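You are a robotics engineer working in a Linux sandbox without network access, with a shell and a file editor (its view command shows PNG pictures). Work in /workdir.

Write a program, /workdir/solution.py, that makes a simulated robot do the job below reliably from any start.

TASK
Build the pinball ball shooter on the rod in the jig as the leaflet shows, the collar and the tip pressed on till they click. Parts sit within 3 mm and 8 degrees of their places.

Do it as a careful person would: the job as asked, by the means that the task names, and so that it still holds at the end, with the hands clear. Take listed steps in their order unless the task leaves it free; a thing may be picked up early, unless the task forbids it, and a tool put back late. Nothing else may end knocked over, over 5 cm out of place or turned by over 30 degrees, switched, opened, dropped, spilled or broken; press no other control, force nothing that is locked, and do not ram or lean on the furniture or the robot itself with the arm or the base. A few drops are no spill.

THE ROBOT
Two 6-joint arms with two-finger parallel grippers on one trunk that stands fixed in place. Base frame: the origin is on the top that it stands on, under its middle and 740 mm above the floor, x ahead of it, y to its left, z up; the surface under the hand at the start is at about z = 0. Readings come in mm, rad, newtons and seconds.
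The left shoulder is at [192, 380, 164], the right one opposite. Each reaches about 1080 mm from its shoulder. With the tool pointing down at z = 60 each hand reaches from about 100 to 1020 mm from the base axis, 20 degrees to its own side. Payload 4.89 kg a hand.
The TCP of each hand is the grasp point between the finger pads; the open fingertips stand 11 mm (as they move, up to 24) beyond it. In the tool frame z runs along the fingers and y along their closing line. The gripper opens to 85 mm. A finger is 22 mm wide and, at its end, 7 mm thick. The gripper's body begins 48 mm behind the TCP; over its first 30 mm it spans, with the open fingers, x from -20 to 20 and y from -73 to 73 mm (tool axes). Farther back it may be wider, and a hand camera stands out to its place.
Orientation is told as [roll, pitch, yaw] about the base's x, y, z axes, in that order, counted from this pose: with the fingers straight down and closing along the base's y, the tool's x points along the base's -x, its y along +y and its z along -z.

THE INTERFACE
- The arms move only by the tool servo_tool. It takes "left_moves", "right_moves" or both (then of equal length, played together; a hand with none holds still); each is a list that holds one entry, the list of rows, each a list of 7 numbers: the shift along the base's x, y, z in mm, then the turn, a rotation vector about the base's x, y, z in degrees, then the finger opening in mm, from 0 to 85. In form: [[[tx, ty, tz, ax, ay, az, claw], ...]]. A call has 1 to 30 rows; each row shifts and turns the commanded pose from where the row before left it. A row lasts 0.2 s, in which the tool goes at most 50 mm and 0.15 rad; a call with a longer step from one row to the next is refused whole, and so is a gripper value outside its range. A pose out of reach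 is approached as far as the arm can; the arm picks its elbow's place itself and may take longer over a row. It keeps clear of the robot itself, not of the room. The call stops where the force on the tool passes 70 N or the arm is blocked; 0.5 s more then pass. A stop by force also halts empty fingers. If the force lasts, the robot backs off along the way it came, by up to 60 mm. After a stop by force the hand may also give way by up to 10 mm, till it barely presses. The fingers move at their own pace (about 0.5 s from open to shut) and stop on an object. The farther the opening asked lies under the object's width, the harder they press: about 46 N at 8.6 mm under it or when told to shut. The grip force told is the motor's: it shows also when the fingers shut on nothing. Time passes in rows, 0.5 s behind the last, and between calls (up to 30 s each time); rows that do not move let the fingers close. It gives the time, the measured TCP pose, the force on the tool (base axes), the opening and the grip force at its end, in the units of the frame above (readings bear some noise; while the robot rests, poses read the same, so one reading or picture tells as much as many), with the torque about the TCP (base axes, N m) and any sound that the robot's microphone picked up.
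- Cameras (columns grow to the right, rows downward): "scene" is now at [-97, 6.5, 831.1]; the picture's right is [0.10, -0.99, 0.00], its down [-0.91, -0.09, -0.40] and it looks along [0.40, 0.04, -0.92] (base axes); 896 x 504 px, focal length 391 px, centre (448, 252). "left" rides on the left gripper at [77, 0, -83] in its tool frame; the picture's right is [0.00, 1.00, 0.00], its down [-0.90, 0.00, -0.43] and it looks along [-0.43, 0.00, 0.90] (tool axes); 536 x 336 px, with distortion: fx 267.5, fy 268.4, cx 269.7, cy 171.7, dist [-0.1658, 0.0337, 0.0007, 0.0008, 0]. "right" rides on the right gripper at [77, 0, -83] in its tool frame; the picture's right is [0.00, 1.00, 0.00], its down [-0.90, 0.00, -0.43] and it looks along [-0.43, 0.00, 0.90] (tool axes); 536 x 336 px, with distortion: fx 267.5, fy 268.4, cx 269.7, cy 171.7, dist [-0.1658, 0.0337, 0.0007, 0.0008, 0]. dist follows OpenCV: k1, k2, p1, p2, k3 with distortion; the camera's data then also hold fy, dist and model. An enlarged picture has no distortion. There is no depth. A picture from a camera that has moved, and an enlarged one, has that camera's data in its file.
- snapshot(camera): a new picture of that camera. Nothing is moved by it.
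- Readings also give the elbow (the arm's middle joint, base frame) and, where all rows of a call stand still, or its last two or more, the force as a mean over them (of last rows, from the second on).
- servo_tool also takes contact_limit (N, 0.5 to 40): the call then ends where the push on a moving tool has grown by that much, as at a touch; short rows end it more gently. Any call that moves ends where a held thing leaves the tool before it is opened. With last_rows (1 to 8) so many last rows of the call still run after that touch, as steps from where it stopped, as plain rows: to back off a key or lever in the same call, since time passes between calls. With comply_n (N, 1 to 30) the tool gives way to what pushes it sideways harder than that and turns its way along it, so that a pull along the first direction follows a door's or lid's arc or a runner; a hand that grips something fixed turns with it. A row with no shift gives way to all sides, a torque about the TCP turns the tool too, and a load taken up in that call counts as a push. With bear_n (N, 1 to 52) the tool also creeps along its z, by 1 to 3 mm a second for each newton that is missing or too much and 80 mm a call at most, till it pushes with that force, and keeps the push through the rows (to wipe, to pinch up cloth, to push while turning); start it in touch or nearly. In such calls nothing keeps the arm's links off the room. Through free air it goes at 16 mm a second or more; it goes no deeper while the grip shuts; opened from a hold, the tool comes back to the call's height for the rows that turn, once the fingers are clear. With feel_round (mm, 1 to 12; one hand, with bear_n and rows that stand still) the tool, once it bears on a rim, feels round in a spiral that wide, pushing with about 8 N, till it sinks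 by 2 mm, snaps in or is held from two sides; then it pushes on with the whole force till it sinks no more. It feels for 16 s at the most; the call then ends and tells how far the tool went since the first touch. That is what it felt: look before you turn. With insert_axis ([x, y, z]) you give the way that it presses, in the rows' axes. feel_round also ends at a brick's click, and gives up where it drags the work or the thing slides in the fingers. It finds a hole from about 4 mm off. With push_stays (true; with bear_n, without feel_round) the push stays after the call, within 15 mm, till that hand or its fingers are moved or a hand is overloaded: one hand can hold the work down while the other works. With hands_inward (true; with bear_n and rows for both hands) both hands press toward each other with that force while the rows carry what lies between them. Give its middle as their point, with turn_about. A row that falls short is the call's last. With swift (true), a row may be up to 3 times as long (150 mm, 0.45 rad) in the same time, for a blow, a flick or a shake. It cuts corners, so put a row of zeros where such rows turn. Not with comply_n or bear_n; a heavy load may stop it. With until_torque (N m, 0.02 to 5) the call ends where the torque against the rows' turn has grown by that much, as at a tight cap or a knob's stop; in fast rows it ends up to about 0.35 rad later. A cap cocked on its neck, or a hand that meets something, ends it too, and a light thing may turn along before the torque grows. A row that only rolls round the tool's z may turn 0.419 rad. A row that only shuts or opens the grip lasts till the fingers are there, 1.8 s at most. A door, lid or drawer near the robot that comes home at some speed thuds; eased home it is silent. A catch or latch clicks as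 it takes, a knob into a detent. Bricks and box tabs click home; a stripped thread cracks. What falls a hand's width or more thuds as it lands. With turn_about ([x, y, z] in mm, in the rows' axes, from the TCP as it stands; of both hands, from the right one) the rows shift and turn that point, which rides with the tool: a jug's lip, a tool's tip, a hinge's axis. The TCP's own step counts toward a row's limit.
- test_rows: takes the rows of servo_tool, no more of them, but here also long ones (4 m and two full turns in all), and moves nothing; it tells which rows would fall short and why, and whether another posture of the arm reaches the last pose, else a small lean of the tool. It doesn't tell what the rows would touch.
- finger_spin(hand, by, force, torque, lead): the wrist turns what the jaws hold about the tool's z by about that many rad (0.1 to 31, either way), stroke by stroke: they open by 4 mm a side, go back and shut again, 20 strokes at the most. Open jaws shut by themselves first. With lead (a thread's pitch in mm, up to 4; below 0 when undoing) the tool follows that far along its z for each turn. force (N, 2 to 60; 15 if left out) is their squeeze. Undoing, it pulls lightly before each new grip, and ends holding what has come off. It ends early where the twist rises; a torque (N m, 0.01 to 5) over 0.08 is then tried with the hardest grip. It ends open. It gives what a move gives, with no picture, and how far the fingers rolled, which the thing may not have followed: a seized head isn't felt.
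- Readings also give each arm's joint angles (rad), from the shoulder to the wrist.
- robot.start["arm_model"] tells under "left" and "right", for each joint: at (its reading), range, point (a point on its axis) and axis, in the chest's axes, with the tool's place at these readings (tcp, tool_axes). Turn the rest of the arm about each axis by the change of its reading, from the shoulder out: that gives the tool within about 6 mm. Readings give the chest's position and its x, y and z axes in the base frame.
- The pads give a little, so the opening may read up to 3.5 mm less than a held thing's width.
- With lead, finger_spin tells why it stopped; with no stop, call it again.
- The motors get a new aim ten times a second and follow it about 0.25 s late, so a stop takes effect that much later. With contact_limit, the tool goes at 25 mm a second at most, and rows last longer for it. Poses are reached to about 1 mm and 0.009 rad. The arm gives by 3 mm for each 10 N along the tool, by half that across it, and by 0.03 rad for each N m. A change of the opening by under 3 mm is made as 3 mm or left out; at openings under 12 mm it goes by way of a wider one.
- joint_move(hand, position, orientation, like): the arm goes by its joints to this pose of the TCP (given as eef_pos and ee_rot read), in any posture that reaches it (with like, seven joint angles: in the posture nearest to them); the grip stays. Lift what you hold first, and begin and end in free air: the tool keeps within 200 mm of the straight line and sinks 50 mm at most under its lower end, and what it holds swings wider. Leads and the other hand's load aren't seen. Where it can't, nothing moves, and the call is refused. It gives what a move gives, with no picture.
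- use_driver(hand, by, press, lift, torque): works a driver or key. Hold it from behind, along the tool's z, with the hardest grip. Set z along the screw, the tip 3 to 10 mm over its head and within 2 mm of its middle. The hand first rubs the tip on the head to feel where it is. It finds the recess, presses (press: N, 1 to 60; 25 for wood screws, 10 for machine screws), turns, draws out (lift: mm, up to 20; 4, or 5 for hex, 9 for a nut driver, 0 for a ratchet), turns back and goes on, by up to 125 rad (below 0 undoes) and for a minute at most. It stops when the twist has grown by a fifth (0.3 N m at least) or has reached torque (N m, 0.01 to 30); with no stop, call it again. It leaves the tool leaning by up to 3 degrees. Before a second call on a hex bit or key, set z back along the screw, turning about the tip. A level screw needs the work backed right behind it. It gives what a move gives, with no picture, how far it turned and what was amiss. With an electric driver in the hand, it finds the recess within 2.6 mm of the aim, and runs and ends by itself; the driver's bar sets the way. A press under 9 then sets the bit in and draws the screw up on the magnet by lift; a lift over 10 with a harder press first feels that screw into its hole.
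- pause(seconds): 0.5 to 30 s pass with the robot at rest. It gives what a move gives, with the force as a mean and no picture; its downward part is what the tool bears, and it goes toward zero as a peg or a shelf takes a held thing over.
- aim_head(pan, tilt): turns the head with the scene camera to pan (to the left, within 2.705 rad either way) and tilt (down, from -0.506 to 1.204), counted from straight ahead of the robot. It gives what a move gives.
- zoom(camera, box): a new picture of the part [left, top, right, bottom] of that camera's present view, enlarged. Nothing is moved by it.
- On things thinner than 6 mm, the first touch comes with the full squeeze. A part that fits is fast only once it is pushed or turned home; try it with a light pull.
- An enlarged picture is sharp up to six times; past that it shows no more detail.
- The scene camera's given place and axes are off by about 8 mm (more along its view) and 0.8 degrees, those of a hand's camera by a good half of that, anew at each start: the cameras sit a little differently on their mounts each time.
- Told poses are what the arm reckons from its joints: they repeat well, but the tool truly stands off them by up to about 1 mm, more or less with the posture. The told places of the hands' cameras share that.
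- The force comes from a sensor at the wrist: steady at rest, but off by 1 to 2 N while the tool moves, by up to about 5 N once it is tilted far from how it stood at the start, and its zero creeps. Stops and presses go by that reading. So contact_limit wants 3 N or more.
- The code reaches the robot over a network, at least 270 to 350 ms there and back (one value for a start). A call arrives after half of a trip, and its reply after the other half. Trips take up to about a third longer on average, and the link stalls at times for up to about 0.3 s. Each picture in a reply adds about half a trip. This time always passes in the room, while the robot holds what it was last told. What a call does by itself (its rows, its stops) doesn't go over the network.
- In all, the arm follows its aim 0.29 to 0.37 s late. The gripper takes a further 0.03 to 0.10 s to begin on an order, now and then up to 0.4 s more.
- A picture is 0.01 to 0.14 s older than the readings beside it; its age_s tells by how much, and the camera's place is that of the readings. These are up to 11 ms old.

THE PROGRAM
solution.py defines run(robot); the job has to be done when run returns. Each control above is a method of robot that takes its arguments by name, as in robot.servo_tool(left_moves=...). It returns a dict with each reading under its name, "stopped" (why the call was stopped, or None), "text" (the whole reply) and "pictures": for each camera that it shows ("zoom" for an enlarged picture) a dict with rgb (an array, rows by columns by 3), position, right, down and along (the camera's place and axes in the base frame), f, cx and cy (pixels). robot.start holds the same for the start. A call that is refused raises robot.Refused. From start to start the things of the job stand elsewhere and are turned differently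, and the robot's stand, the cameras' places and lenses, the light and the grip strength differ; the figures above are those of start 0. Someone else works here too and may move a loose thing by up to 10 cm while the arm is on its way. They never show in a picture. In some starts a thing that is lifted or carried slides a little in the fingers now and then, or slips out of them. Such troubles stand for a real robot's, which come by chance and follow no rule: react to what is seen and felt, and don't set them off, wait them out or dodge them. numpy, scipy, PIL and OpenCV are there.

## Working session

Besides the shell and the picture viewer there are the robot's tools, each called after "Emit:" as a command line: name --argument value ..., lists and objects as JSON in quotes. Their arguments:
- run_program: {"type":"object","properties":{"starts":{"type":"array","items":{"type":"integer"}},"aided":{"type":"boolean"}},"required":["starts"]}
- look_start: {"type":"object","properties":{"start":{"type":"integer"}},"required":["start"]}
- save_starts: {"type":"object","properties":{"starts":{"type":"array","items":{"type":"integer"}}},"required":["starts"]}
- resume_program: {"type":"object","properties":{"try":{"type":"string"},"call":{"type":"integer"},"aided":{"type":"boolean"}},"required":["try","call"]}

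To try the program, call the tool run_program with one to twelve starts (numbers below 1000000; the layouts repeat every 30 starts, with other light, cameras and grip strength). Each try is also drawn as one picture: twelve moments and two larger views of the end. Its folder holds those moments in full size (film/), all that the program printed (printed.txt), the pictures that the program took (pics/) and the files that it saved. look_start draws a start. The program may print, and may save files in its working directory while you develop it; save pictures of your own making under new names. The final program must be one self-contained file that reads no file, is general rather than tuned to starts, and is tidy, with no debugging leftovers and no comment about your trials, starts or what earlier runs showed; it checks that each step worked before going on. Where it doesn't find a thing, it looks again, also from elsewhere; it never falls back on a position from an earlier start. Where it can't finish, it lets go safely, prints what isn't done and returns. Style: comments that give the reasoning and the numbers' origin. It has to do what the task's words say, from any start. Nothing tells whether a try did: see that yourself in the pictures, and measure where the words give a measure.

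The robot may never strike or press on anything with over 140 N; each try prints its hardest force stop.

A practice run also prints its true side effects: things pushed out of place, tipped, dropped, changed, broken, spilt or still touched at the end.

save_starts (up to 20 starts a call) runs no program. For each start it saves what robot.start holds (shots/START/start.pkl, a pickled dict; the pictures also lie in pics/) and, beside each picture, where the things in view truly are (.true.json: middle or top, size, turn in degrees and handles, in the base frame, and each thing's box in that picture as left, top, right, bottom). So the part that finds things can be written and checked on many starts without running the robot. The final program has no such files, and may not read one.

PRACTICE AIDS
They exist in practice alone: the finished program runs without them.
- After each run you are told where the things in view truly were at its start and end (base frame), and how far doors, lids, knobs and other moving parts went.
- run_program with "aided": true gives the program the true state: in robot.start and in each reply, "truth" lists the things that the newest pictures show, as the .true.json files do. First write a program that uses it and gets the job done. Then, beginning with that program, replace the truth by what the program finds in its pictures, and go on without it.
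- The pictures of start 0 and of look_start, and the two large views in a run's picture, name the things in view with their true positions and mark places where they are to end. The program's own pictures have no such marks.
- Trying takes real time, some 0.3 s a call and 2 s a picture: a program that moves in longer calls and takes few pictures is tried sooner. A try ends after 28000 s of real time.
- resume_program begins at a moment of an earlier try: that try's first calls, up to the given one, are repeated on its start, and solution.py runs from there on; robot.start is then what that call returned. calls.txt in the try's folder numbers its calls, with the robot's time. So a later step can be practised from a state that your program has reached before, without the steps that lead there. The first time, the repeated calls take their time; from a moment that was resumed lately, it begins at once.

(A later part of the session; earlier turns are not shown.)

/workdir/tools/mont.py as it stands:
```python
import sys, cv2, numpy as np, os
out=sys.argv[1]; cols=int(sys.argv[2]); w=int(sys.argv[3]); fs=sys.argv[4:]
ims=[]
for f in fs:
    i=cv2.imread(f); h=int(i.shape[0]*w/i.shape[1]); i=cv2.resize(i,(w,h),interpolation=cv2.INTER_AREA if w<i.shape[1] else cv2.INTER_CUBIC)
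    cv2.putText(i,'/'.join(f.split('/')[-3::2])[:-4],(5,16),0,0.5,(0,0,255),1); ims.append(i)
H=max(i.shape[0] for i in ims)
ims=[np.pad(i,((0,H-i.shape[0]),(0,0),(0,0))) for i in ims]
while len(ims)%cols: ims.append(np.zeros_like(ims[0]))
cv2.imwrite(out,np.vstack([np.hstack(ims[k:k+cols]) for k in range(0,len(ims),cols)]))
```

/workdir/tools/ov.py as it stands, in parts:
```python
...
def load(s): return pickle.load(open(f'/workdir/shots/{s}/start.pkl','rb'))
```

View /workdir/view/a.png

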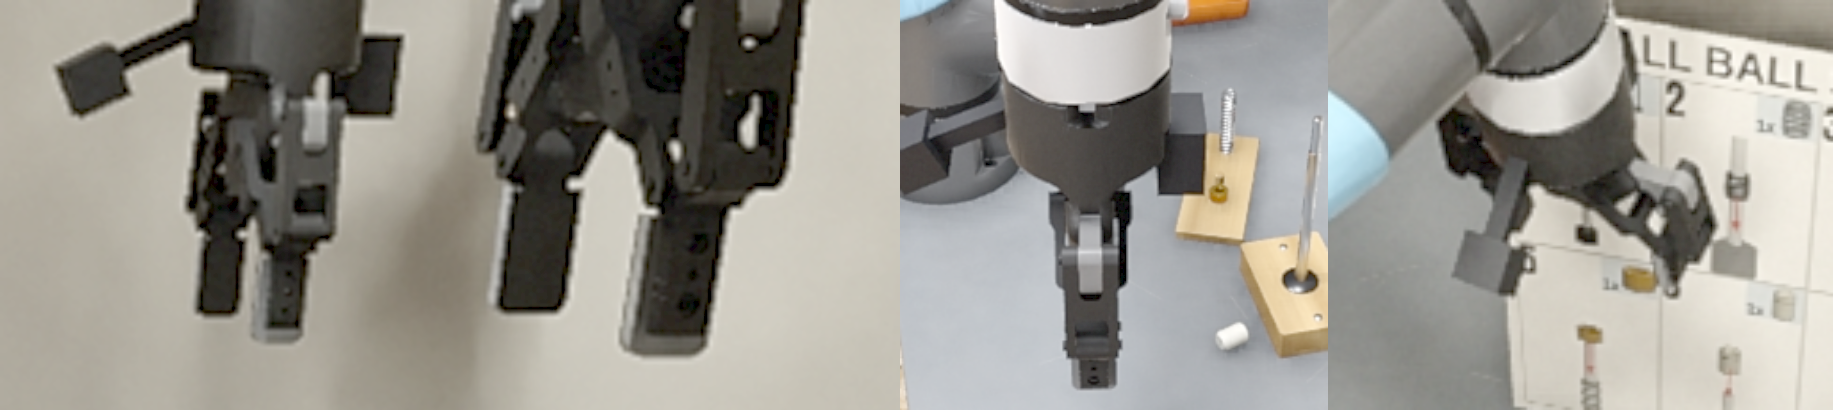

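```bash
cd /workdir; cat > dev/p1_geom.py <<'E'
import cv2
import numpy as np
from scipy import ndimage, optimize
from scipy.spatial.transform import Rotation

# --------------------------------------------------------------------------------------
# Geometry (mm and rad, base frame, unless a name or a comment says otherwise)
# --------------------------------------------------------------------------------------
UP = np.array([0.0, 0.0, 1.0])
TOOL_DOWN = np.diag([-1.0, 1.0, -1.0])      # the tool's axes at roll = pitch = yaw = 0
HANDS = ("right", "left")


def turn(vector):
    return Rotation.from_rotvec(vector).as_matrix()


def heading(angle):
    return np.array([np.cos(angle), np.sin(angle), 0.0])


def bearing(vector):
    return np.arctan2(vector[1], vector[0])


def unit(vector):
    return vector / np.linalg.norm(vector, axis=-1, keepdims=True)


def wrap(angle, period=2 * np.pi):
    return (angle + period / 2) % period - period / 2


def attitude(azimuth, lean):
    """Tool axes with the wrist leaning toward `azimuth` and the camera on the upper side.
    A negative lean tips the wrist the other way, with the camera underneath."""
    return turn(azimuth * UP) @ turn([0, lean, 0]) @ TOOL_DOWN


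# --------------------------------------------------------------------------------------
# The arms. Link lengths and joint ranges are those of robot.start["arm_model"], whose
# third joint is a dummy; the left arm is the mirror image of the right one.
# --------------------------------------------------------------------------------------
SHOULDER = np.array([60.0, -420.0, 164.0])
UPPER_ARM, FOREARM, SIDE_STEP, WRIST_STEP, HAND_LENGTH = 425.0, 392.0, 134.0, 100.0, 242.0
# Ranges less a reserve of about 0.1 rad; the elbow stays bent and the wrist off its singular pose.
JOINT_LOW = np.array([-2.87, -1.55, 0.25, -1.05, 0.25, -2.95])
JOINT_HIGH = np.array([2.87, 1.85, 2.76, 4.66, 2.87, 2.95])
MIRROR = {"right": np.array([1.0, 1.0, 1.0]), "left": np.array([1.0, -1.0, 1.0])}


def forward(hand, joints):
    """TCP, tool axes and the landmarks of the links for an (n, 6) array of joint angles."""
    pan, lift, elbow, pitch, swing, roll = np.atleast_2d(joints).T[:, :, None]
    out = np.cos(pan) * [1, 0, 0] + np.sin(pan) * [0, 1, 0]
    side = np.cross(UP, out)
    at_elbow = SHOULDER + UPPER_ARM * (np.sin(lift) * out + np.cos(lift) * UP)
    at_wrist = at_elbow + FOREARM * (np.sin(lift + elbow) * out + np.cos(lift + elbow) * UP)
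    dip = lift + elbow - pitch
    ahead = np.cos(dip) * out - np.sin(dip) * UP
    below = -np.sin(dip) * out - np.cos(dip) * UP
    z = np.sin(swing) * below + np.cos(swing) * side
    across = np.sin(swing) * side - np.cos(swing) * below
    x = np.sin(roll) * across - np.cos(roll) * ahead
    y = np.sin(roll) * ahead + np.cos(roll) * across
    tcp = at_wrist + SIDE_STEP * side + WRIST_STEP * ahead + HAND_LENGTH * z
    m = MIRROR[hand]
    axes = np.stack([x * m, y * m * m[1], z * m], axis=2)
    return tcp * m, axes, (SHOULDER * m + 0 * tcp, at_elbow * m, at_wrist * m, side * m, ahead * m)


def inverse(hand, tcp, axes):
    """Elbow-up joint angles, (n, 6), for n poses; rows of NaN where a pose is out of range."""
    m = MIRROR[hand]
    axes = np.reshape(axes, (-1, 3, 3))
    x, z = axes[:, :, 0] * m, axes[:, :, 2] * m
    hub = np.atleast_2d(tcp) * m - HAND_LENGTH * z - SHOULDER
    x, z = np.broadcast_to(x, hub.shape), np.broadcast_to(z, hub.shape)

    def dot(a, b):
        return np.sum(a * b, axis=1)

    with np.errstate(invalid="ignore", divide="ignore"):
        pan = wrap(bearing(hub.T) - np.arcsin(SIDE_STEP / np.hypot(hub[:, 0], hub[:, 1])))
        out = np.stack([np.cos(pan), np.sin(pan), 0 * pan], axis=1)
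        side = np.cross(UP, out)
        swing = np.arccos(dot(z, side))
        dip = np.arctan2(-dot(z, out), -z[:, 2])
        ahead = np.cos(dip)[:, None] * out - np.sin(dip)[:, None] * UP
        reach, rise = dot(hub - WRIST_STEP * ahead, out), hub[:, 2] - WRIST_STEP * ahead[:, 2]
        elbow = np.arccos((reach**2 + rise**2 - UPPER_ARM**2 - FOREARM**2) / (2 * UPPER_ARM * FOREARM))
        lift = np.arctan2(reach, rise) - np.arctan2(FOREARM * np.sin(elbow), UPPER_ARM + FOREARM * np.cos(elbow))
        roll = np.arctan2(dot(x, np.cross(ahead, z)), -dot(x, ahead))
        joints = np.stack([pan, lift, elbow, lift + elbow - dip, swing, roll], axis=1)
        joints[~np.all((joints > JOINT_LOW) & (joints < JOINT_HIGH), axis=1)] = np.nan
    return joints


def finger_reach(opening):
    """How far the fingertips stand beyond the TCP: 11 mm open, 24 mm shut, on the arc of
    their 57 mm parallel links."""
    return np.sqrt(57.0**2 - (opening / 2 - 4.5) ** 2) - 32.5


def bubbles(hand, joints, opening):
    """An arm as spheres: centres (n, k, 3), radii and the gap that each should keep.
    Sizes are taken from pictures of the robot and rounded up."""
    tcp, axes, (shoulder, elbow, wrist, side, ahead) = forward(hand, joints)
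    tip, half = finger_reach(opening), opening / 2
    # In the tool frame: x, y, z, radius, gap. The first eight are the fingers.
    on_hand = [(x, s * (half + 4), tip - 5, 5, 2) for x in (-6, 6) for s in (-1, 1)]
    on_hand += [(0, s * (half + 5), tip - back, 11, 2) for back in (18, 32) for s in (-1, 1)]
    on_hand += [(0, s * (half + 14), tip - 52, 19, 4) for s in (-1, 1)]
    on_hand += [(0, s * y, z, 21, 4) for y, z in ((48 + half / 8, -62), (20, -60)) for s in (-1, 1)]
    on_hand += [(83, 0, -95, 21, 4), (55, 0, -108, 16, 4), (-42, 0, -95, 20, 4), (-42, 0, -110, 20, 4)]
    on_hand += [(0, 0, -105, 42, 6)] + [(0, 0, -z, 45, 10) for z in (140, 175, 210, 245, 270)]
    on_hand = np.array(on_hand, float)
    centres = [tcp[:, None] + np.einsum("nij,kj->nki", axes, on_hand[:, :3])]
    radii, gaps = list(on_hand[:, 3]), list(on_hand[:, 4])
    links = ((wrist + SIDE_STEP * side - 25 * ahead, wrist + SIDE_STEP * side + 60 * ahead, 46, 3),
             (wrist - 20 * side, wrist + 90 * side, 46, 4),
             (wrist + 7 * side, elbow + 7 * side, 48, 9),
             (elbow + 10 * side, elbow + 155 * side, 66, 4),
             (elbow + 138 * side, shoulder + 138 * side, 56, 8),
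             (shoulder + 150 * side, shoulder, 66, 4),
             (shoulder - 50 * UP, shoulder - 100 * UP, 68, 2))
    for a, b, radius, count in links:
        centres.append(a[:, None] + np.linspace(0, 1, count)[:, None] * (b - a)[:, None])
        radii += [radius] * count
        gaps += [14] * count
    return np.concatenate(centres, axis=1), np.array(radii), np.array(gaps)


# Ranges of spheres, in the order in which bubbles() lists them.
FINGERS, GRIPPER, OWN_LINKS, MOVING = slice(0, 8), slice(0, 21), slice(34, None), slice(0, -6)


# --------------------------------------------------------------------------------------
# The room, as named solids. A solid is a function that gives the distance of points.
# --------------------------------------------------------------------------------------
def capsule(a, b, radius):
    a, b = np.array(a, float), np.array(b, float)

    def distance(points):
        share = np.clip((points - a) @ (b - a) / ((b - a) @ (b - a) + 1e-9), 0, 1)
        return np.linalg.norm(points - a - share[..., None] * (b - a), axis=-1) - radius
    return distance


def slab(centre, size, yaw=0.0, rounding=0.0):
    """A box turned about z; `rounding` rounds its upright edges, up to a cylinder."""
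    half, axes = np.array(size) / 2 - [rounding, rounding, 0], turn(yaw * UP)

    def distance(points):
        over = np.abs((points - centre) @ axes) - half
        flat = np.hypot(np.maximum(over[..., 0], 0), np.maximum(over[..., 1], 0)) - rounding
        return np.hypot(np.maximum(flat, 0), np.maximum(over[..., 2], 0))
    return distance


def half_space(point, outward):
    return lambda points: (points - point) @ outward


def easel(foot, facing):
    """A leaflet: an A3 sheet that leans back on a stand, as a wedge. `foot` is the middle of
    its lower edge and `facing` the way from its front to its back."""
    axes = turn(facing * UP)

    def distance(points):
        deep, wide, high = np.moveaxis((points - foot) @ axes, -1, 0)
        profile = np.max([high * 0.45 - deep * 0.893, high - 265, deep - 193], axis=0)
        return np.hypot(np.maximum(profile, 0), np.maximum(np.abs(wide) - 210, 0))
    return distance


class Room:
    """What the arms have to keep clear of, and ways through it."""

    def __init__(self):
        # The robot's own trunk: a round foot, a plate on it and a mast that leans back.
        self.solids = {"table": half_space(np.zeros(3), UP),
                       "foot": slab([0, 0, 36], [104, 104, 72], rounding=52),
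                       "plate": slab([-22, 0, 84], [196, 56, 26]),
                       "mast": capsule([0, 0, 95], [-150, 0, 750], 26),
                       "head": capsule([-150, -60, 830], [-150, 60, 830], 110)}
        self.joints = {}
        self.random = np.random.default_rng(0)

    def leeway(self, hand, joints, opening, ignore=(), touch=(), other=None):
        """For each posture the least gap, as a multiple of the wanted one (1 is enough).
        Solids in `ignore` don't count, those in `touch` may be near the fingers."""
        joints = np.atleast_2d(joints)
        valid = ~np.isnan(joints[:, 0])
        result = np.full(len(joints), -9.0)
        if not valid.any():
            return result
        centres, radii, gaps = bubbles(hand, joints[valid], opening)
        moving = centres[:, MOVING]
        nearest = np.full(moving.shape[:2], np.inf)
        for name, solid in self.solids.items():
            if name not in ignore:
                distance = solid(moving)
                if name in touch:
                    distance[:, FINGERS] = np.inf
                nearest = np.minimum(nearest, distance)
        second = HANDS[hand == "right"]
        others, sizes, _ = bubbles(second, self.joints[second] if other is None else other, 85)
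        for centre, size in zip(others[0, 8:], sizes[8:]):
            nearest = np.minimum(nearest, np.linalg.norm(moving - centre, axis=-1) - size)
        own = np.linalg.norm(centres[:, GRIPPER, None] - centres[:, None, OWN_LINKS], axis=-1)
        nearest[:, GRIPPER] = np.minimum(nearest[:, GRIPPER], (own - radii[OWN_LINKS] - 10).min(axis=2))
        result[valid] = ((nearest - radii[MOVING]) / gaps[MOVING]).min(axis=1)
        return result

    @staticmethod
    def between(a, b, step=0.02):
        count = int(np.abs(b - a).max() / step) + 2
        return a + np.linspace(0, 1, count)[:, None] * (b - a)

    def route(self, hand, goal, opening):
        """Postures that lead from where the arm is to `goal`, or None. Straight in joint space
        if that is free, else by the cheapest free detour over one or two postures."""
        start = self.joints[hand]
        ends = self.leeway(hand, [start, goal], opening)

        def free(a, b, step=0.02):
            # Three times the least gap on the way; near a tight end, what that end has.
            path = self.between(a, b, step)
            wanted = np.min([np.minimum(end - 0.3 + 12 * np.abs(path - pose).max(axis=1), 3.0)
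                             for end, pose in zip(ends, (start, goal))], axis=0)
            return np.all(self.leeway(hand, path, opening) >= np.minimum(wanted, [3.0, 1.5][relaxed]))

        def raised(joints, by):
            tcp, axes, _ = forward(hand, joints)
            return inverse(hand, tcp + by * UP, axes)[0]

        for relaxed in (0, 1):
            heights = [forward(hand, joints)[0][0, 2] for joints in (start, goal)]
            ways = [[]] + [[raised(start, max(top - heights[0], 0)), raised(goal, max(top - heights[1], 0))]
                           for top in (130, 200, 270, 340, 420)]
            for way in ways:
                way = [start, *way, goal]
                if not np.isnan(way).any() and all(free(a, b) for a, b in zip(way, way[1:])):
                    return way
            # Random stations round the direct way, with the arm drawn in or raised.
            share = self.random.uniform(0, 1, (400, 6))
            stations = start + share * (goal - start) + self.random.normal(0, 0.4, (400, 6)) - [0, 0.2, 0.2, 0.4, 0, 0]
            stations = np.clip(stations, JOINT_LOW, JOINT_HIGH)
            stations = stations[self.leeway(hand, stations, opening) > 3]
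            stations = sorted(stations, key=lambda s: np.linalg.norm(s - start) + np.linalg.norm(s - goal))
            heads = [[start]] + [way for way in ([start, raised(start, by)] for by in (80, 200))
                                 if not np.isnan(way).any() and free(*way)]
            tails = [[goal]] + [way for way in ([raised(goal, by), goal] for by in (80, 200))
                                if not np.isnan(way).any() and free(*way)]
            for station in stations[:50]:
                head = next((w for w in heads if free(w[-1], station, 0.1) and free(w[-1], station)), None)
                tail = head and next((w for w in tails if free(station, w[0], 0.1) and free(station, w[0])), None)
                if tail:
                    return head + [station] + tail
        return None
E
cat > tools/layouts.py <<'E'
import pickle, json, numpy as np
def layouts():
    L={}
    for s in range(40):
        th=L.setdefault(s%30,{})
        for c in ['scene','left','right']:
            for t in json.load(open(f'/workdir/shots/{s}/pics/000_{c}.true.json'))['things']: th.setdefault(t['name'],t)
    for s,th in L.items():
        if 'shooter rod' not in th:
            l=th['ball shooter leaflet']; a=np.radians(l['yaw']+90)
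            th['shooter rod']=dict(centre=[l['centre'][0]-239*np.cos(a),l['centre'][1]-239*np.sin(a),101],yaw=l['yaw'])
    return L
E
cat > tools/t_reach.py <<'E'
import sys,time; sys.path[:0]=['/workdir/dev','/workdir/tools']
from p1_geom import *
from layouts import *
np.set_printoptions(precision=2,suppress=True,linewidth=160)
rng=np.random.default_rng(0)
for h in HANDS:
    q=rng.uniform(JOINT_LOW,JOINT_HIGH,(200,6)); q[:,1]=rng.uniform(0,1,200); q[:,2]=rng.uniform(.3,1.7,200); q[:,3]=q[:,1]+q[:,2]+rng.uniform(-1,1,200)
    p,R,_=forward(h,q); print(h,np.nanmax(np.abs(inverse(h,p,R)-q)),np.isnan(inverse(h,p,R)[:,0]).sum())
d=pickle.load(open('/workdir/shots/1/start.pkl','rb'))
for h in HANDS: print(forward(h,np.delete(d[h+'_joint angles'],2))[:2],d[h+'_eef_pos'])
print(finger_reach(np.array([0,18,40,85])), bubbles('right',q[:1],40)[1].shape)
LEAN=np.radians(50)
for s,th in layouts().items():
    room=Room(); rod=np.array(th['shooter rod']['centre']); rod[2]=0; f=np.radians(th['shooter rod']['yaw']+90)
    room.solids['rod']=capsule(rod,rod+200*UP,9); room.solids['jig']=slab(rod+15*UP,[70,110,30],f); room.solids['wall']=half_space(rod+470*heading(f),-heading(f))
    for n,t in th.items():
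        c=np.array(t['centre'])
        if 'leaflet' in n: a=np.radians(t['yaw']+90); room.solids[n]=easel(c*[1,1,0]-97*heading(a),a)
        elif n!='shooter rod': room.solids[n]=slab(c,t['size'] if t['tilt']==0 else [22,22,16],np.radians(t['yaw']))
    room.joints={'left':np.array([-2.4,0,.5,.5,1.57,0]),'right':np.array([0.3,-.1,.5,.5,1.57,0])}
    az=np.radians(np.arange(0,360,10)); o=f'{s:2d}'
    def test(h,P,az,lean,op,ign,tch=('table',)):
        R=np.array([attitude(a,lean) for a in az]); tip=[-11*np.sign(lean),0,24]
        return np.min([room.leeway(h,inverse(h,P+dz*UP-R@tip,R),op,ign,tch) for dz in (0,30,60)],0)
    for h in HANDS: o+=f' rod{h[0]}:{(np.minimum(test(h,rod+35*UP,az,LEAN,30,["rod"],["jig"]),test(h,rod+200*UP,az,LEAN,30,["rod"]))>1).sum():2d}'
    for n in ['short barrel spring','shooter housing','long shooter spring','brass shooter collar','white shooter tip']:
        if n not in th: o+=' | ?'; continue
        t=th[n]; P=np.array([*t['centre'][:2],t['foot_top_z'][0]+(15 if 'hous' in n else 2)]); o+=' | '+n.split()[-1 if 'spring' not in n else 0][:3]
        for h in HANDS:
            if 'tip' in n:
                a=np.radians(t['yaw']+np.array([0,180.])); o+=f' {h[0]}:'+str((test(h,P,a,LEAN-np.pi/2,36,[n])>1)*1)+str((test(h,P,a,LEAN,36,[n])>1)*1)
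            else: o+=f' {h[0]}:{(test(h,P,az,LEAN,36,[n],["table"]+["spring peg block"]*int(t["foot_top_z"][0]>5))>1).sum():2d}'
    print(o)
E
time python3 tools/t_reach.py
```

```text
right 2.942091015256665e-15 0
left 3.3861802251067274e-15 0
(array([[467.87,  83.73, 339.55]]), array([[[-1.,  0.,  0.],
        [-0.,  1., -0.],
        [-0., -0., -1.]]])) [467.3, 84.2, 339.4]
(array([[162.83, 803.28, 320.64]]), array([[[-1.,  0., -0.],
        [ 0.,  1., -0.],
        [ 0., -0., -1.]]])) [163.0, 803.2, 320.7]
[24.32 24.32 22.35  9.99] (58,)
 0 rodr:22 rodl:18 | sho r: 0 l:11 | hou r:18 l: 8 | lon r:10 l: 9 | col r: 0 l:11 | tip r:[0 0][0 0] l:[0 0][0 0]
 1 rodr:10 rodl:15 | sho r: 0 l:14 | hou r: 0 l: 4 | lon r: 0 l:15 | col r: 0 l:11 | tip r:[0 1][0 0] l:[0 0][0 0]
 2 rodr:10 rodl:15 | ? | hou r: 9 l: 1 | lon r: 0 l:19 | col r: 0 l: 6 | tip r:[0 0][0 0] l:[0 0][0 0]
 3 rodr:11 rodl: 8 | sho r: 2 l: 7 | hou r: 2 l: 0 | lon r: 0 l:13 | col r: 0 l: 5 | tip r:[0 0][0 0] l:[0 0][0 0]
 4 rodr:22 rodl:18 | sho r: 6 l: 9 | hou r:20 l:12 | lon r: 0 l:11 | col r: 2 l:10 | tip r:[0 0][0 0] l:[0 0][1 0]
 5 rodr:23 rodl: 0 | sho r: 9 l: 6 | hou r:23 l: 0 | lon r:12 l: 3 | col r: 5 l: 0 | tip r:[0 1][1 0] l:[0 0][0 0]
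 6 rodr:24 rodl:18 | sho r: 0 l:10 | hou r:19 l: 9 | lon r: 4 l:11 | col r: 2 l: 1 | tip r:[0 0][0 0] l:[0 0][0 0]
 7 rodr:22 rodl:18 | sho r: 1 l: 1 | hou r:16 l:11 | lon r: 0 l: 8 | col r: 0 l:10 | tip r:[1 0][0 1] l:[0 0][0 1]
 8 rodr:20 rodl:15 | sho r: 4 l: 1 | hou r:12 l:13 | lon r: 3 l:11 | col r: 0 l: 6 | tip r:[0 0][0 0] l:[0 1][0 0]
 9 rodr:11 rodl: 8 | sho r: 3 l: 6 | hou r: 5 l: 6 | lon r: 2 l:13 | col r: 0 l:16 | tip r:[0 0][0 0] l:[0 0][0 0]
10 rodr:22 rodl:18 | sho r: 7 l: 3 | hou r:16 l:13 | ? | col r: 0 l: 7 | tip r:[0 0][0 0] l:[0 0][0 0]
11 rodr:22 rodl:18 | sho r:13 l: 5 | hou r:21 l:10 | ? | col r: 3 l: 4 | tip r:[1 0][0 0] l:[0 1][0 0]
12 rodr:22 rodl:18 | sho r: 0 l: 4 | hou r:21 l: 8 | lon r: 0 l:12 | col r: 2 l: 0 | tip r:[0 0][0 0] l:[0 0][0 0]
13 rodr:22 rodl:18 | sho r: 7 l: 2 | hou r:20 l:10 | lon r: 1 l:11 | col r: 4 l:14 | tip r:[0 0][0 0] l:[0 0][0 0]
14 rodr:23 rodl:18 | sho r: 0 l: 8 | hou r:17 l:12 | lon r: 5 l:10 | col r: 2 l:10 | tip r:[0 0][0 0] l:[0 0][0 0]
15 rodr:10 rodl:15 | sho r: 0 l:19 | hou r: 3 l: 6 | lon r: 0 l:18 | col r: 5 l: 0 | tip r:[0 0][0 0] l:[0 0][0 0]
16 rodr:10 rodl:15 | sho r: 4 l:19 | hou r: 0 l: 1 | lon r: 0 l:17 | col r: 7 l: 2 | tip r:[0 0][0 0] l:[0 0][0 0]
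17 rodr:24 rodl:19 | sho r: 2 l: 3 | hou r: 7 l: 8 | ? | col r: 6 l:11 | tip r:[0 1][1 0] l:[0 1][1 0]
18 rodr:24 rodl:18 | sho r:13 l: 6 | hou r:22 l: 8 | lon r: 1 l:10 | col r: 2 l: 1 | tip r:[1 1][1 1] l:[0 0][0 0]
19 rodr:24 rodl:18 | sho r: 7 l: 3 | hou r:19 l: 9 | lon r: 0 l:10 | col r: 5 l: 1 | tip r:[0 0][0 0] l:[0 0][0 0]
20 rodr:23 rodl:19 | sho r: 0 l:12 | hou r:16 l:11 | lon r: 0 l: 9 | col r:16 l:15 | tip r:[0 0][0 0] l:[0 0][0 1]
21 rodr:22 rodl:16 | sho r: 0 l: 3 | hou r: 7 l: 6 | lon r: 2 l: 9 | col r:11 l: 6 | tip r:[1 0][0 1] l:[0 0][0 0]
22 rodr:22 rodl:18 | sho r: 0 l: 8 | hou r:18 l:13 | lon r: 7 l:11 | col r: 0 l: 6 | tip r:[0 1][1 0] l:[0 1][1 0]
23 rodr:22 rodl:18 | sho r:10 l: 8 | hou r: 9 l:11 | ? | col r:10 l: 8 | tip r:[1 0][0 1] l:[1 0][0 0]
24 rodr:10 rodl:15 | sho r: 0 l:16 | hou r: 5 l: 4 | lon r: 0 l:14 | col r: 0 l: 2 | tip r:[0 0][0 0] l:[0 0][0 0]
25 rodr:23 rodl:17 | sho r: 0 l:12 | hou r:21 l: 8 | lon r: 6 l:11 | col r: 2 l: 4 | tip r:[0 0][1 0] l:[0 0][0 0]
26 rodr:24 rodl:19 | sho r: 2 l:10 | hou r:10 l:13 | lon r: 4 l:12 | col r: 0 l: 4 | tip r:[1 0][0 0] l:[0 0][0 0]
27 rodr:22 rodl:18 | sho r: 0 l: 8 | hou r:19 l:12 | lon r: 4 l:10 | col r:15 l: 8 | tip r:[0 0][0 0] l:[1 0][0 0]
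28 rodr:10 rodl:15 | sho r: 0 l:17 | hou r: 5 l: 9 | lon r: 0 l:14 | col r: 3 l: 7 | tip r:[0 0][0 0] l:[0 0][0 0]
29 rodr:11 rodl: 8 | sho r: 1 l: 8 | hou r: 5 l: 0 | lon r: 0 l:15 | col r: 1 l: 6 | ?
real	0m5.733s
user	0m5.491s
sys	0m0.255s
```

```bash
cd /workdir; cat > dev/x_bot.py <<'E'

np.set_printoptions(precision=2,suppress=True,linewidth=200)
class Bot:
    def __init__(s,robot):
        s.r=robot; s.last={}; s.room=Room(); s.T={}; s.note(robot.start)
        s.grip={h:85 if s.last[h+'_opening']>80 else max(0,s.last[h+'_opening']-10*(s.last[h+'_grasp_force']>5)) for h in HANDS}
    def note(s,r):
        s.last.update(r)
        for t in r.get('truth',[]): s.T[t['name']]=t
        for h in HANDS: s.room.joints[h]=np.delete(s.last[h+'_joint angles'],2)
    def t(s,n): return [v for k,v in s.T.items() if n in k][0]
    def pose(s,h): return np.array(s.last[h+'_eef_pos'],float),Rotation.from_euler('xyz',s.last[h+'_ee_rot']).as_matrix()@TOOL_DOWN
    def rows(s,h,rows,tag='',**k):
        r=s.r.servo_tool(**{h+'_moves':[[list(map(float,x)) for x in rows]]},**k); s.note(r)
        if tag is not None: s.show(h,r,tag)
        return r
    def show(s,h,r,tag=''):
        extra=[l for l in r['text'].split('\n') if not l.startswith(('left','right','chest','clock','head'))]
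        print(f"{tag} t={r['clock']}",r[h+'_eef_pos'],r[h+'_ee_rot'],'F',r[h+'_wrist_force'],'op',r[h+'_opening'],r[h+'_grasp_force'],extra)
    def move(s,h,p=None,R=None,grip=None,step=40,hold=0,**k):
        p0,Rc=s.pose(h)
        if grip is not None: s.grip[h]=grip
        p=p0 if p is None else np.array(p,float); R=Rc if R is None else R
        w=Rotation.from_matrix(R@Rc.T).as_rotvec(degrees=True)
        n=int(max(1,np.ceil(np.linalg.norm(p-p0)/step),np.ceil(np.linalg.norm(w)/7.5)))
        rows=[[*((p-p0)/n),*(w/n),s.grip[h]]]*n+[[0]*6+[s.grip[h]]]*hold
        for i in range(0,len(rows),30):
            r=s.rows(h,rows[i:i+30],**k)
            if r['stopped']: break
        return r
    def shift(s,h,d,**k): return s.move(h,s.pose(h)[0]+d,**k)
    def go(s,h,goal):
        way=s.room.route(h,goal,s.last[h+'_opening'])
        q=np.vstack([Room.between(a,b,.01) for a,b in zip(way,way[1:])]); P,A,_=forward(h,q)
        p,R=s.pose(h); rows=[]
        for i in range(len(q)):
            j=min(i+1,len(q)-1)
            if i==len(q)-1 or np.linalg.norm(P[j]-p)>45 or Rotation.from_matrix(A[j]@R.T).magnitude()>.135 :
                rows.append([*(P[i]-p),*Rotation.from_matrix(A[i]@R.T).as_rotvec(degrees=True),s.grip[h]]); p,R=P[i],A[i]
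        for i in range(0,len(rows),30): r=s.rows(h,rows[i:i+30],tag=None)
        print('go',h,len(way),len(rows),'err',s.pose(h)[0]-p,r['stopped'])
    def zoomat(s,h,P,size):
        p,R=s.pose(h); pos=p+R@[77,0,-83]; A=R@np.array([[0,1,0],[-.903,0,-.43],[-.43,0,.903]]).T
        d=(P-pos)@A; x=d[:2]/d[2]; r2=x@x; x=x*(1-.166*r2+.034*r2*r2)
        u,v=269.7+267.5*x[0],171.7+267.5*x[1]; H,W=336,536
        w=max(size*267/d[2]/2,H/12); box=[u-w*W/H,v-w,u+w*W/H,v+w]
        r=s.r.zoom(camera=h,box=[float(np.clip(b,0,m)) for b,m in zip(box,(W,H,W,H))]); s.note(r); return r
    def furnish(s,th):
        room=s.room; rod=np.array(th['shooter rod']['centre'],float); rod[2]=0; f=np.radians(th['shooter rod']['yaw']+90); s.rod=rod
        room.solids['rod']=capsule(rod,rod+200*UP,9); room.solids['jig']=slab(rod+15*UP,[70,110,30],f); room.solids['wall']=half_space(rod+470*heading(f),-heading(f))
        for n,t in th.items():
            c=np.array(t['centre'])
            if 'leaflet' in n: a=np.radians(t['yaw']+90); room.solids[n]=easel(c*[1,1,0]-97*heading(a),a)
            elif n!='shooter rod': room.solids[n]=slab(c,t['size'] if t['tilt']==0 else [22,22,16],np.radians(t['yaw']))
    def best(s,h,P,lean,grasp,op,ign,tch=('table',),dzs=(0,30,60),az=None):
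        az=np.radians(np.arange(0,360,10)) if az is None else az
        R=np.array([attitude(a,lean) for a in az])
        sc=np.minimum(np.min([s.room.leeway(h,inverse(h,P+dz*UP-R@grasp,R),op,ign,tch) for dz in dzs],0),3)
        q=inverse(h,P-R@grasp,R); i=np.argmax(sc-.1*np.nan_to_num(np.abs(q-s.room.joints[h]).sum(1),nan=99)); print('best az',np.degrees(az[i]),sc[i]); return R[i]
E
cat > dev/e2.py <<'E'
def run(robot):
    b=Bot(robot); h='right'; TH=dict(b.T); b.furnish(TH); print(list(TH))
    b.go('left',np.array([-2.4,0,.5,.5,1.57,0]))
    def pick(n,z,lean,gr,az=None,grasp=None):
        t=[v for k,v in TH.items() if n in k][0]; P=np.array([*t['centre'][:2],z]); grasp=np.array([-11.,0,24]) if grasp is None else grasp
        R=b.best(h,P,lean,grasp,36,[t['name']],az=az)
        b.grip[h]=85; b.go(h,inverse(h,P+60*UP-R@grasp,R)[0]); b.zoomat(h,np.array(t['centre']),50)
        b.move(h,P+60*UP-R@grasp,R,grip=36,hold=2,tag=None); b.move(h,P-R@grasp,R,tag='down')
        b.move(h,grip=gr,tag='shut'); b.shift(h,70*UP,tag='lift'); del b.room.solids[t['name']]
        r=b.zoomat(h,P+70*UP,40); print(b.t(n),'grasp',b.pose(h)[0]+b.pose(h)[1]@grasp)
        return grasp
    def probe(n,z0,lean,grasp,offs,depth=9,az=None):
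        R=b.best(h,b.rod+(196+z0)*UP,lean,grasp,20,['rod'],dzs=(20,-100) if n in('short','hous') else (20,-30),az=az)
        b.go(h,inverse(h,b.rod+(230+z0)*UP-R@grasp,R)[0])
        for o in offs:
            b.move(h,b.rod+[*o,200+z0]-R@grasp,R,tag=None)
            r=b.shift(h,-(depth+4)*UP,step=2,contact_limit=5,tag=f'probe {o}')
            p,A=b.pose(h); b.zoomat(h,p+A@grasp,40); t=b.t(n); print('    grasp',p+A@grasp-b.rod,t['centre']-b.rod,t['tilt'],t['foot_top_z'])
            if o!=offs[-1]: b.shift(h,15*UP,tag=None)
        return R
    lean=np.radians(40)
    g=pick('short',3,lean,10)
    probe('short',3,lean,g,[(0,5),(0,3.5),(0,2),(0,0)])
    b.shift(h,-100*UP,step=10,contact_limit=10,tag='slide')
    b.move(h,grip=40,tag='open'); b.zoomat(h,b.rod+50*UP,60); print(b.t('short'))
    b.shift(h,150*UP,tag='up')
    g=pick('hous',22,lean,0)
    probe('hous',22,lean,g,[(0,4),(0,2.5),(0,1.5),(0,0)])
    b.shift(h,-40*UP,step=5,contact_limit=10,tag='slide')
    b.move(h,grip=40,tag='open'); b.zoomat(h,b.rod+50*UP,60); print(b.t('hous'))
    b.shift(h,100*UP,tag='up')
E
cat dev/p1_geom.py dev/x_bot.py dev/e2.py > solution.py
```

```text
(no output)
```

Emit:
run_program --starts '[13]' --aided true

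```text
start 13: the program ran to its end; ended at 86 s after 55 calls; force stops 0; side effects: none; picture: runs/006_start13/film.png
truly, at the start (base frame, mm): short barrel spring middle [136.0, 129.0, 10.0], turned 97.0 degrees; shooter housing middle [281.0, -173.0, 23.0], turned 16.0 degrees; long shooter spring middle [159.0, 316.0, 44.0], turned -68.0 degrees; brass shooter collar middle [167.0, 224.0, 15.0], turned 69.0 degrees; white shooter tip middle [228.0, -11.0, 8.0], turned 11.0 degrees; ball shooter leaflet middle [466.0, 122.0, 133.0], turned -78.0 degrees; spring peg block middle [178.0, 270.0, 10.0], turned -68.0 degrees; scrap tray middle [146.0, 567.0, 13.0], turned -78.0 degrees; shooter rod middle [232.0, 74.0, 101.0], turned -78.0 degrees
truly, at the end (base frame, mm): short barrel spring middle [232.0, 73.0, 42.0], turned 84.0 degrees; shooter housing middle [232.0, 74.0, 74.0], turned -35.0 degrees; long shooter spring middle [159.0, 316.0, 44.0], turned -68.0 degrees; brass shooter collar middle [167.0, 224.0, 15.0], turned 69.0 degrees; white shooter tip middle [228.0, -11.0, 8.0], turned 11.0 degrees; shooter rod middle [232.0, 74.0, 101.0], turned -78.0 degrees; ball shooter leaflet middle [466.0, 122.0, 133.0], turned -78.0 degrees; spring peg block middle [178.0, 270.0, 10.0], turned -68.0 degrees
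8 []
    grasp [  0.15   2.   190.04] [  0.   2. 196.] 0 [187.0, 206.0]
probe (0, 0) t=37.1 [235.2, 80.4, 215.3] [-0.005, 0.695, 1.037] F [-0.5, 1.6, -0.2] op 17.5 23.3 []
    grasp [ -0.22   0.38 189.82] [  0.   1. 196.] 0 [186.0, 205.0]
slide t=42.6 [235.5, 80.4, 115.2] [-0.005, 0.695, 1.037] F [-0.6, 1.7, 0.1] op 17.5 23.5 []
open t=44.0 [235.6, 80.5, 115.3] [-0.011, 0.701, 1.034] F [-0.4, 1.8, 0.0] op 40.3 0.1 []
{'name': 'short barrel spring', 'centre': [232.0, 74.0, 42.0], 'size': [18.0, 18.0, 19.0], 'yaw': 84.0, 'tilt': 0, 'foot_top_z': [32.0, 51.0]}
up t=46.4 [235.6, 80.5, 265.4] [-0.008, 0.698, 1.033] F [-0.4, 1.5, -0.9] op 40.3 0.0 []
best az 29.999999999999996 3.0
go right 2 8 err [-0.56 -0.3   0.44] None
down t=52.8 [287.1, -169.2, 47.0] [-0.003, 0.707, 0.523] F [-0.9, 1.9, -1.4] op 36.1 0.2 []
shut t=54.2 [286.3, -169.1, 47.0] [-0.005, 0.705, 0.524] F [-1.4, 2.2, -0.9] op 18.2 35.6 []
lift t=55.7 [286.5, -169.4, 116.8] [-0.004, 0.705, 0.524] F [-1.1, 1.8, -2.8] op 18.2 36.0 []
{'name': 'shooter housing', 'centre': [281.0, -173.0, 93.0], 'size': [56.0, 44.0, 45.0], 'yaw': 16.0, 'tilt': 0, 'foot_top_z': [70.0, 115.0]} grasp [ 280.34 -173.07   91.39]
best az 340.0 3.0
go right 2 8 err [ 0.22 -0.41 -0.16] None
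probe (0, 4) t=62.1 [238.1, 75.6, 243.1] [0.004, 0.698, -0.349] F [-1.7, 1.0, -0.6] op 18.2 35.6 ["stopped in row 5 (right hand): the force on the tool changed by as much as was asked; the commanded pose now lies on the row's line, as far along as the tool got"]
    grasp [ -0.44   4.08 217.64] [  0.   4. 219.] 1 [196.0, 241.0]
probe (0, 2.5) t=67.6 [238.9, 74.9, 234.7] [0.003, 0.697, -0.349] F [-1.3, 1.2, -2.3] op 18.2 35.7 []
    grasp [  0.37   3.35 209.24] [  1.   3. 210.] 1 [187.0, 233.0]
probe (0, 1.5) t=73.3 [239.1, 73.0, 234.6] [0.005, 0.695, -0.34] F [-1.2, 1.7, -2.6] op 18.2 35.7 []
    grasp [  0.62   1.42 209.12] [  1.   1. 210.] 1 [187.0, 233.0]
probe (0, 0) t=78.8 [238.2, 72.2, 234.6] [0.005, 0.695, -0.349] F [-1.5, 1.2, -2.7] op 18.2 35.8 []
    grasp [ -0.26   0.68 209.12] [  0.   1. 210.] 1 [187.0, 233.0]
slide t=82.0 [238.5, 71.7, 194.5] [0.004, 0.695, -0.349] F [-1.4, 1.0, -2.6] op 18.2 35.7 []
open t=83.4 [238.6, 71.7, 194.4] [0.002, 0.703, -0.351] F [-1.3, 1.1, -1.2] op 39.9 0.0 ['heard: thud']
{'name': 'shooter housing', 'centre': [232.0, 74.0, 74.0], 'size': [56.0, 44.0, 45.0], 'yaw': -35.0, 'tilt': 0, 'foot_top_z': [51.0, 96.0]}
up t=85.6 [238.6, 71.5, 294.1] [-0.003, 0.696, -0.358] F [-1.3, 1.4, -2.0] op 39.9 0.0 []
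```

```bash
cd /workdir; head -18 runs/006_start13/printed.txt | cut -c1-220; python3 tools/mont.py view/a.png 4 450 $(ls runs/006_start13/pics/*.png | grep -v 000_)
```

```text
['short barrel spring', 'shooter housing', 'long shooter spring', 'brass shooter collar', 'white shooter tip', 'ball shooter leaflet', 'spring peg block', 'scrap tray', 'shooter rod']
go left 2 20 err [-0.52 -0.24 -0.21] None
best az 70.0 3.0
go right 4 14 err [ 0.11 -0.08 -0.16] None
down t=12.6 [138.4, 135.3, 28.8] [-0.002, 0.702, 1.22] F [-0.2, 1.6, 0.1] op 36.1 0.0 []
shut t=14.1 [138.4, 135.2, 28.9] [-0.002, 0.7, 1.22] F [-0.3, 1.7, 0.4] op 17.5 23.2 []
lift t=15.5 [138.5, 135.2, 98.3] [-0.002, 0.7, 1.22] F [-0.1, 1.3, -0.6] op 17.5 23.3 []
{'name': 'short barrel spring', 'centre': [136.0, 129.0, 80.0], 'size': [18.0, 18.0, 19.0], 'yaw': 97.0, 'tilt': 0, 'foot_top_z': [70.0, 89.0]} grasp [136.12 128.56  72.86]
best az 59.99999999999999 3.0
go right 4 6 err [-0.4  -0.16  0.74] None
probe (0, 5) t=21.3 [235.1, 85.7, 224.6] [-0.008, 0.702, 1.042] F [-0.7, 1.6, 0.6] op 17.5 23.1 ["stopped in row 5 (right hand): the force on the tool changed by as much as was asked; the commanded pose now lies on the r
    grasp [ -0.32   5.47 199.17] [  0.   6. 206.] 0 [196.0, 215.0]
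probe (0, 3.5) t=26.3 [235.8, 83.3, 224.8] [0.005, 0.697, 1.053] F [-0.2, 1.8, 1.1] op 17.5 23.6 ["stopped in row 5 (right hand): the force on the tool changed by as much as was asked; the commanded pose now lies on the 
    grasp [  0.25   3.3  199.34] [  0.   3. 206.] 0 [196.0, 215.0]
probe (0, 2) t=31.6 [235.7, 82.0, 215.5] [0.005, 0.697, 1.053] F [-0.4, 1.9, 0.0] op 17.5 23.8 []
    grasp [  0.15   2.   190.04] [  0.   2. 196.] 0 [187.0, 206.0]
probe (0, 0) t=37.1 [235.2, 80.4, 215.3] [-0.005, 0.695, 1.037] F [-0.5, 1.6, -0.2] op 17.5 23.3 []
    grasp [ -0.22   0.38 189.82] [  0.   1. 196.] 0 [186.0, 205.0]
```

View /workdir/view/a.png

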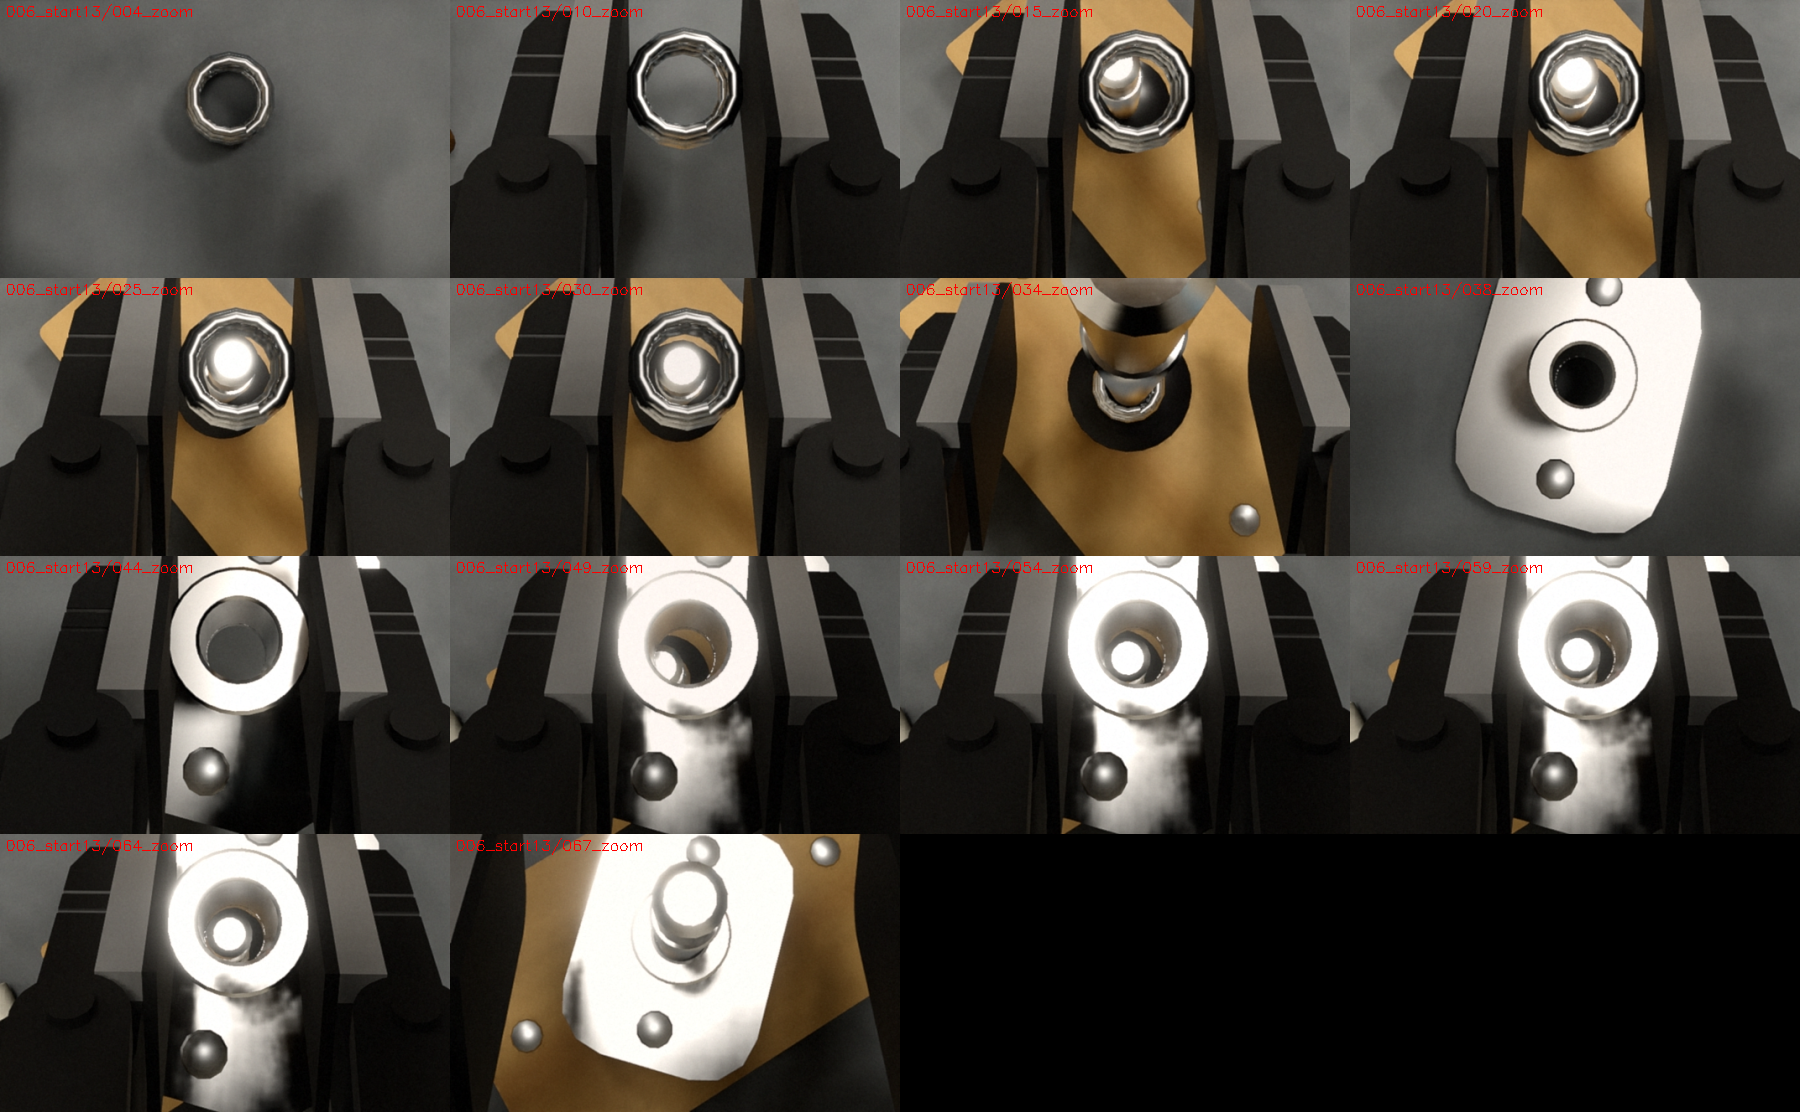

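```bash
cd /workdir; python3 - <<'E'
import sys; sys.path.insert(0,'tools')
from layouts import *
L=layouts()[13]
src=open('dev/e2.py').read()
head=src[:src.index("    lean=np.radians(40)")].replace("TH=dict(b.T);",f"TH={L!r}; del TH['short barrel spring'], TH['shooter housing'];").replace("    b.go('left',np.array([-2.4,0,.5,.5,1.57,0]))\n","").replace("print(list(TH))","")
open('dev/e3.py','w').write(head+'''
    lean=np.radians(35)
    b.go('right',np.array([0.3,-.1,.5,.5,1.57,0])); h='left'
    g=pick('long',40,lean,6)
    probe('long',30,lean,g,[(0,3),(0,2),(0,0)])
    b.shift(h,-100*UP,step=5,contact_limit=4,tag='slide')
    b.zoomat(h,b.rod+150*UP,60); print(b.t('long'))
    b.move(h,grip=40,tag='open'); b.zoomat(h,b.rod+150*UP,60); print(b.t('long'))
    b.shift(h,100*UP,tag='up')
    g=pick('collar',12,lean,0)
    R=probe('collar',2,lean,g,[(0,3),(0,2),(0,1),(0,0),(0,2.5)])
    b.move(h,b.rod+[0,2.5,200]-R@g,R)
    b.rows(h,[[0]*6+[0]]*5,bear_n=8,feel_round=4,insert_axis=[0,0,-1],tag='feel'); print(b.last['text'][-600:])
    b.zoomat(h,b.rod+190*UP,60); print(b.t('collar'))
''')
E
cat dev/p1_geom.py dev/x_bot.py dev/e3.py > solution.py
```

```text
(no output)
```

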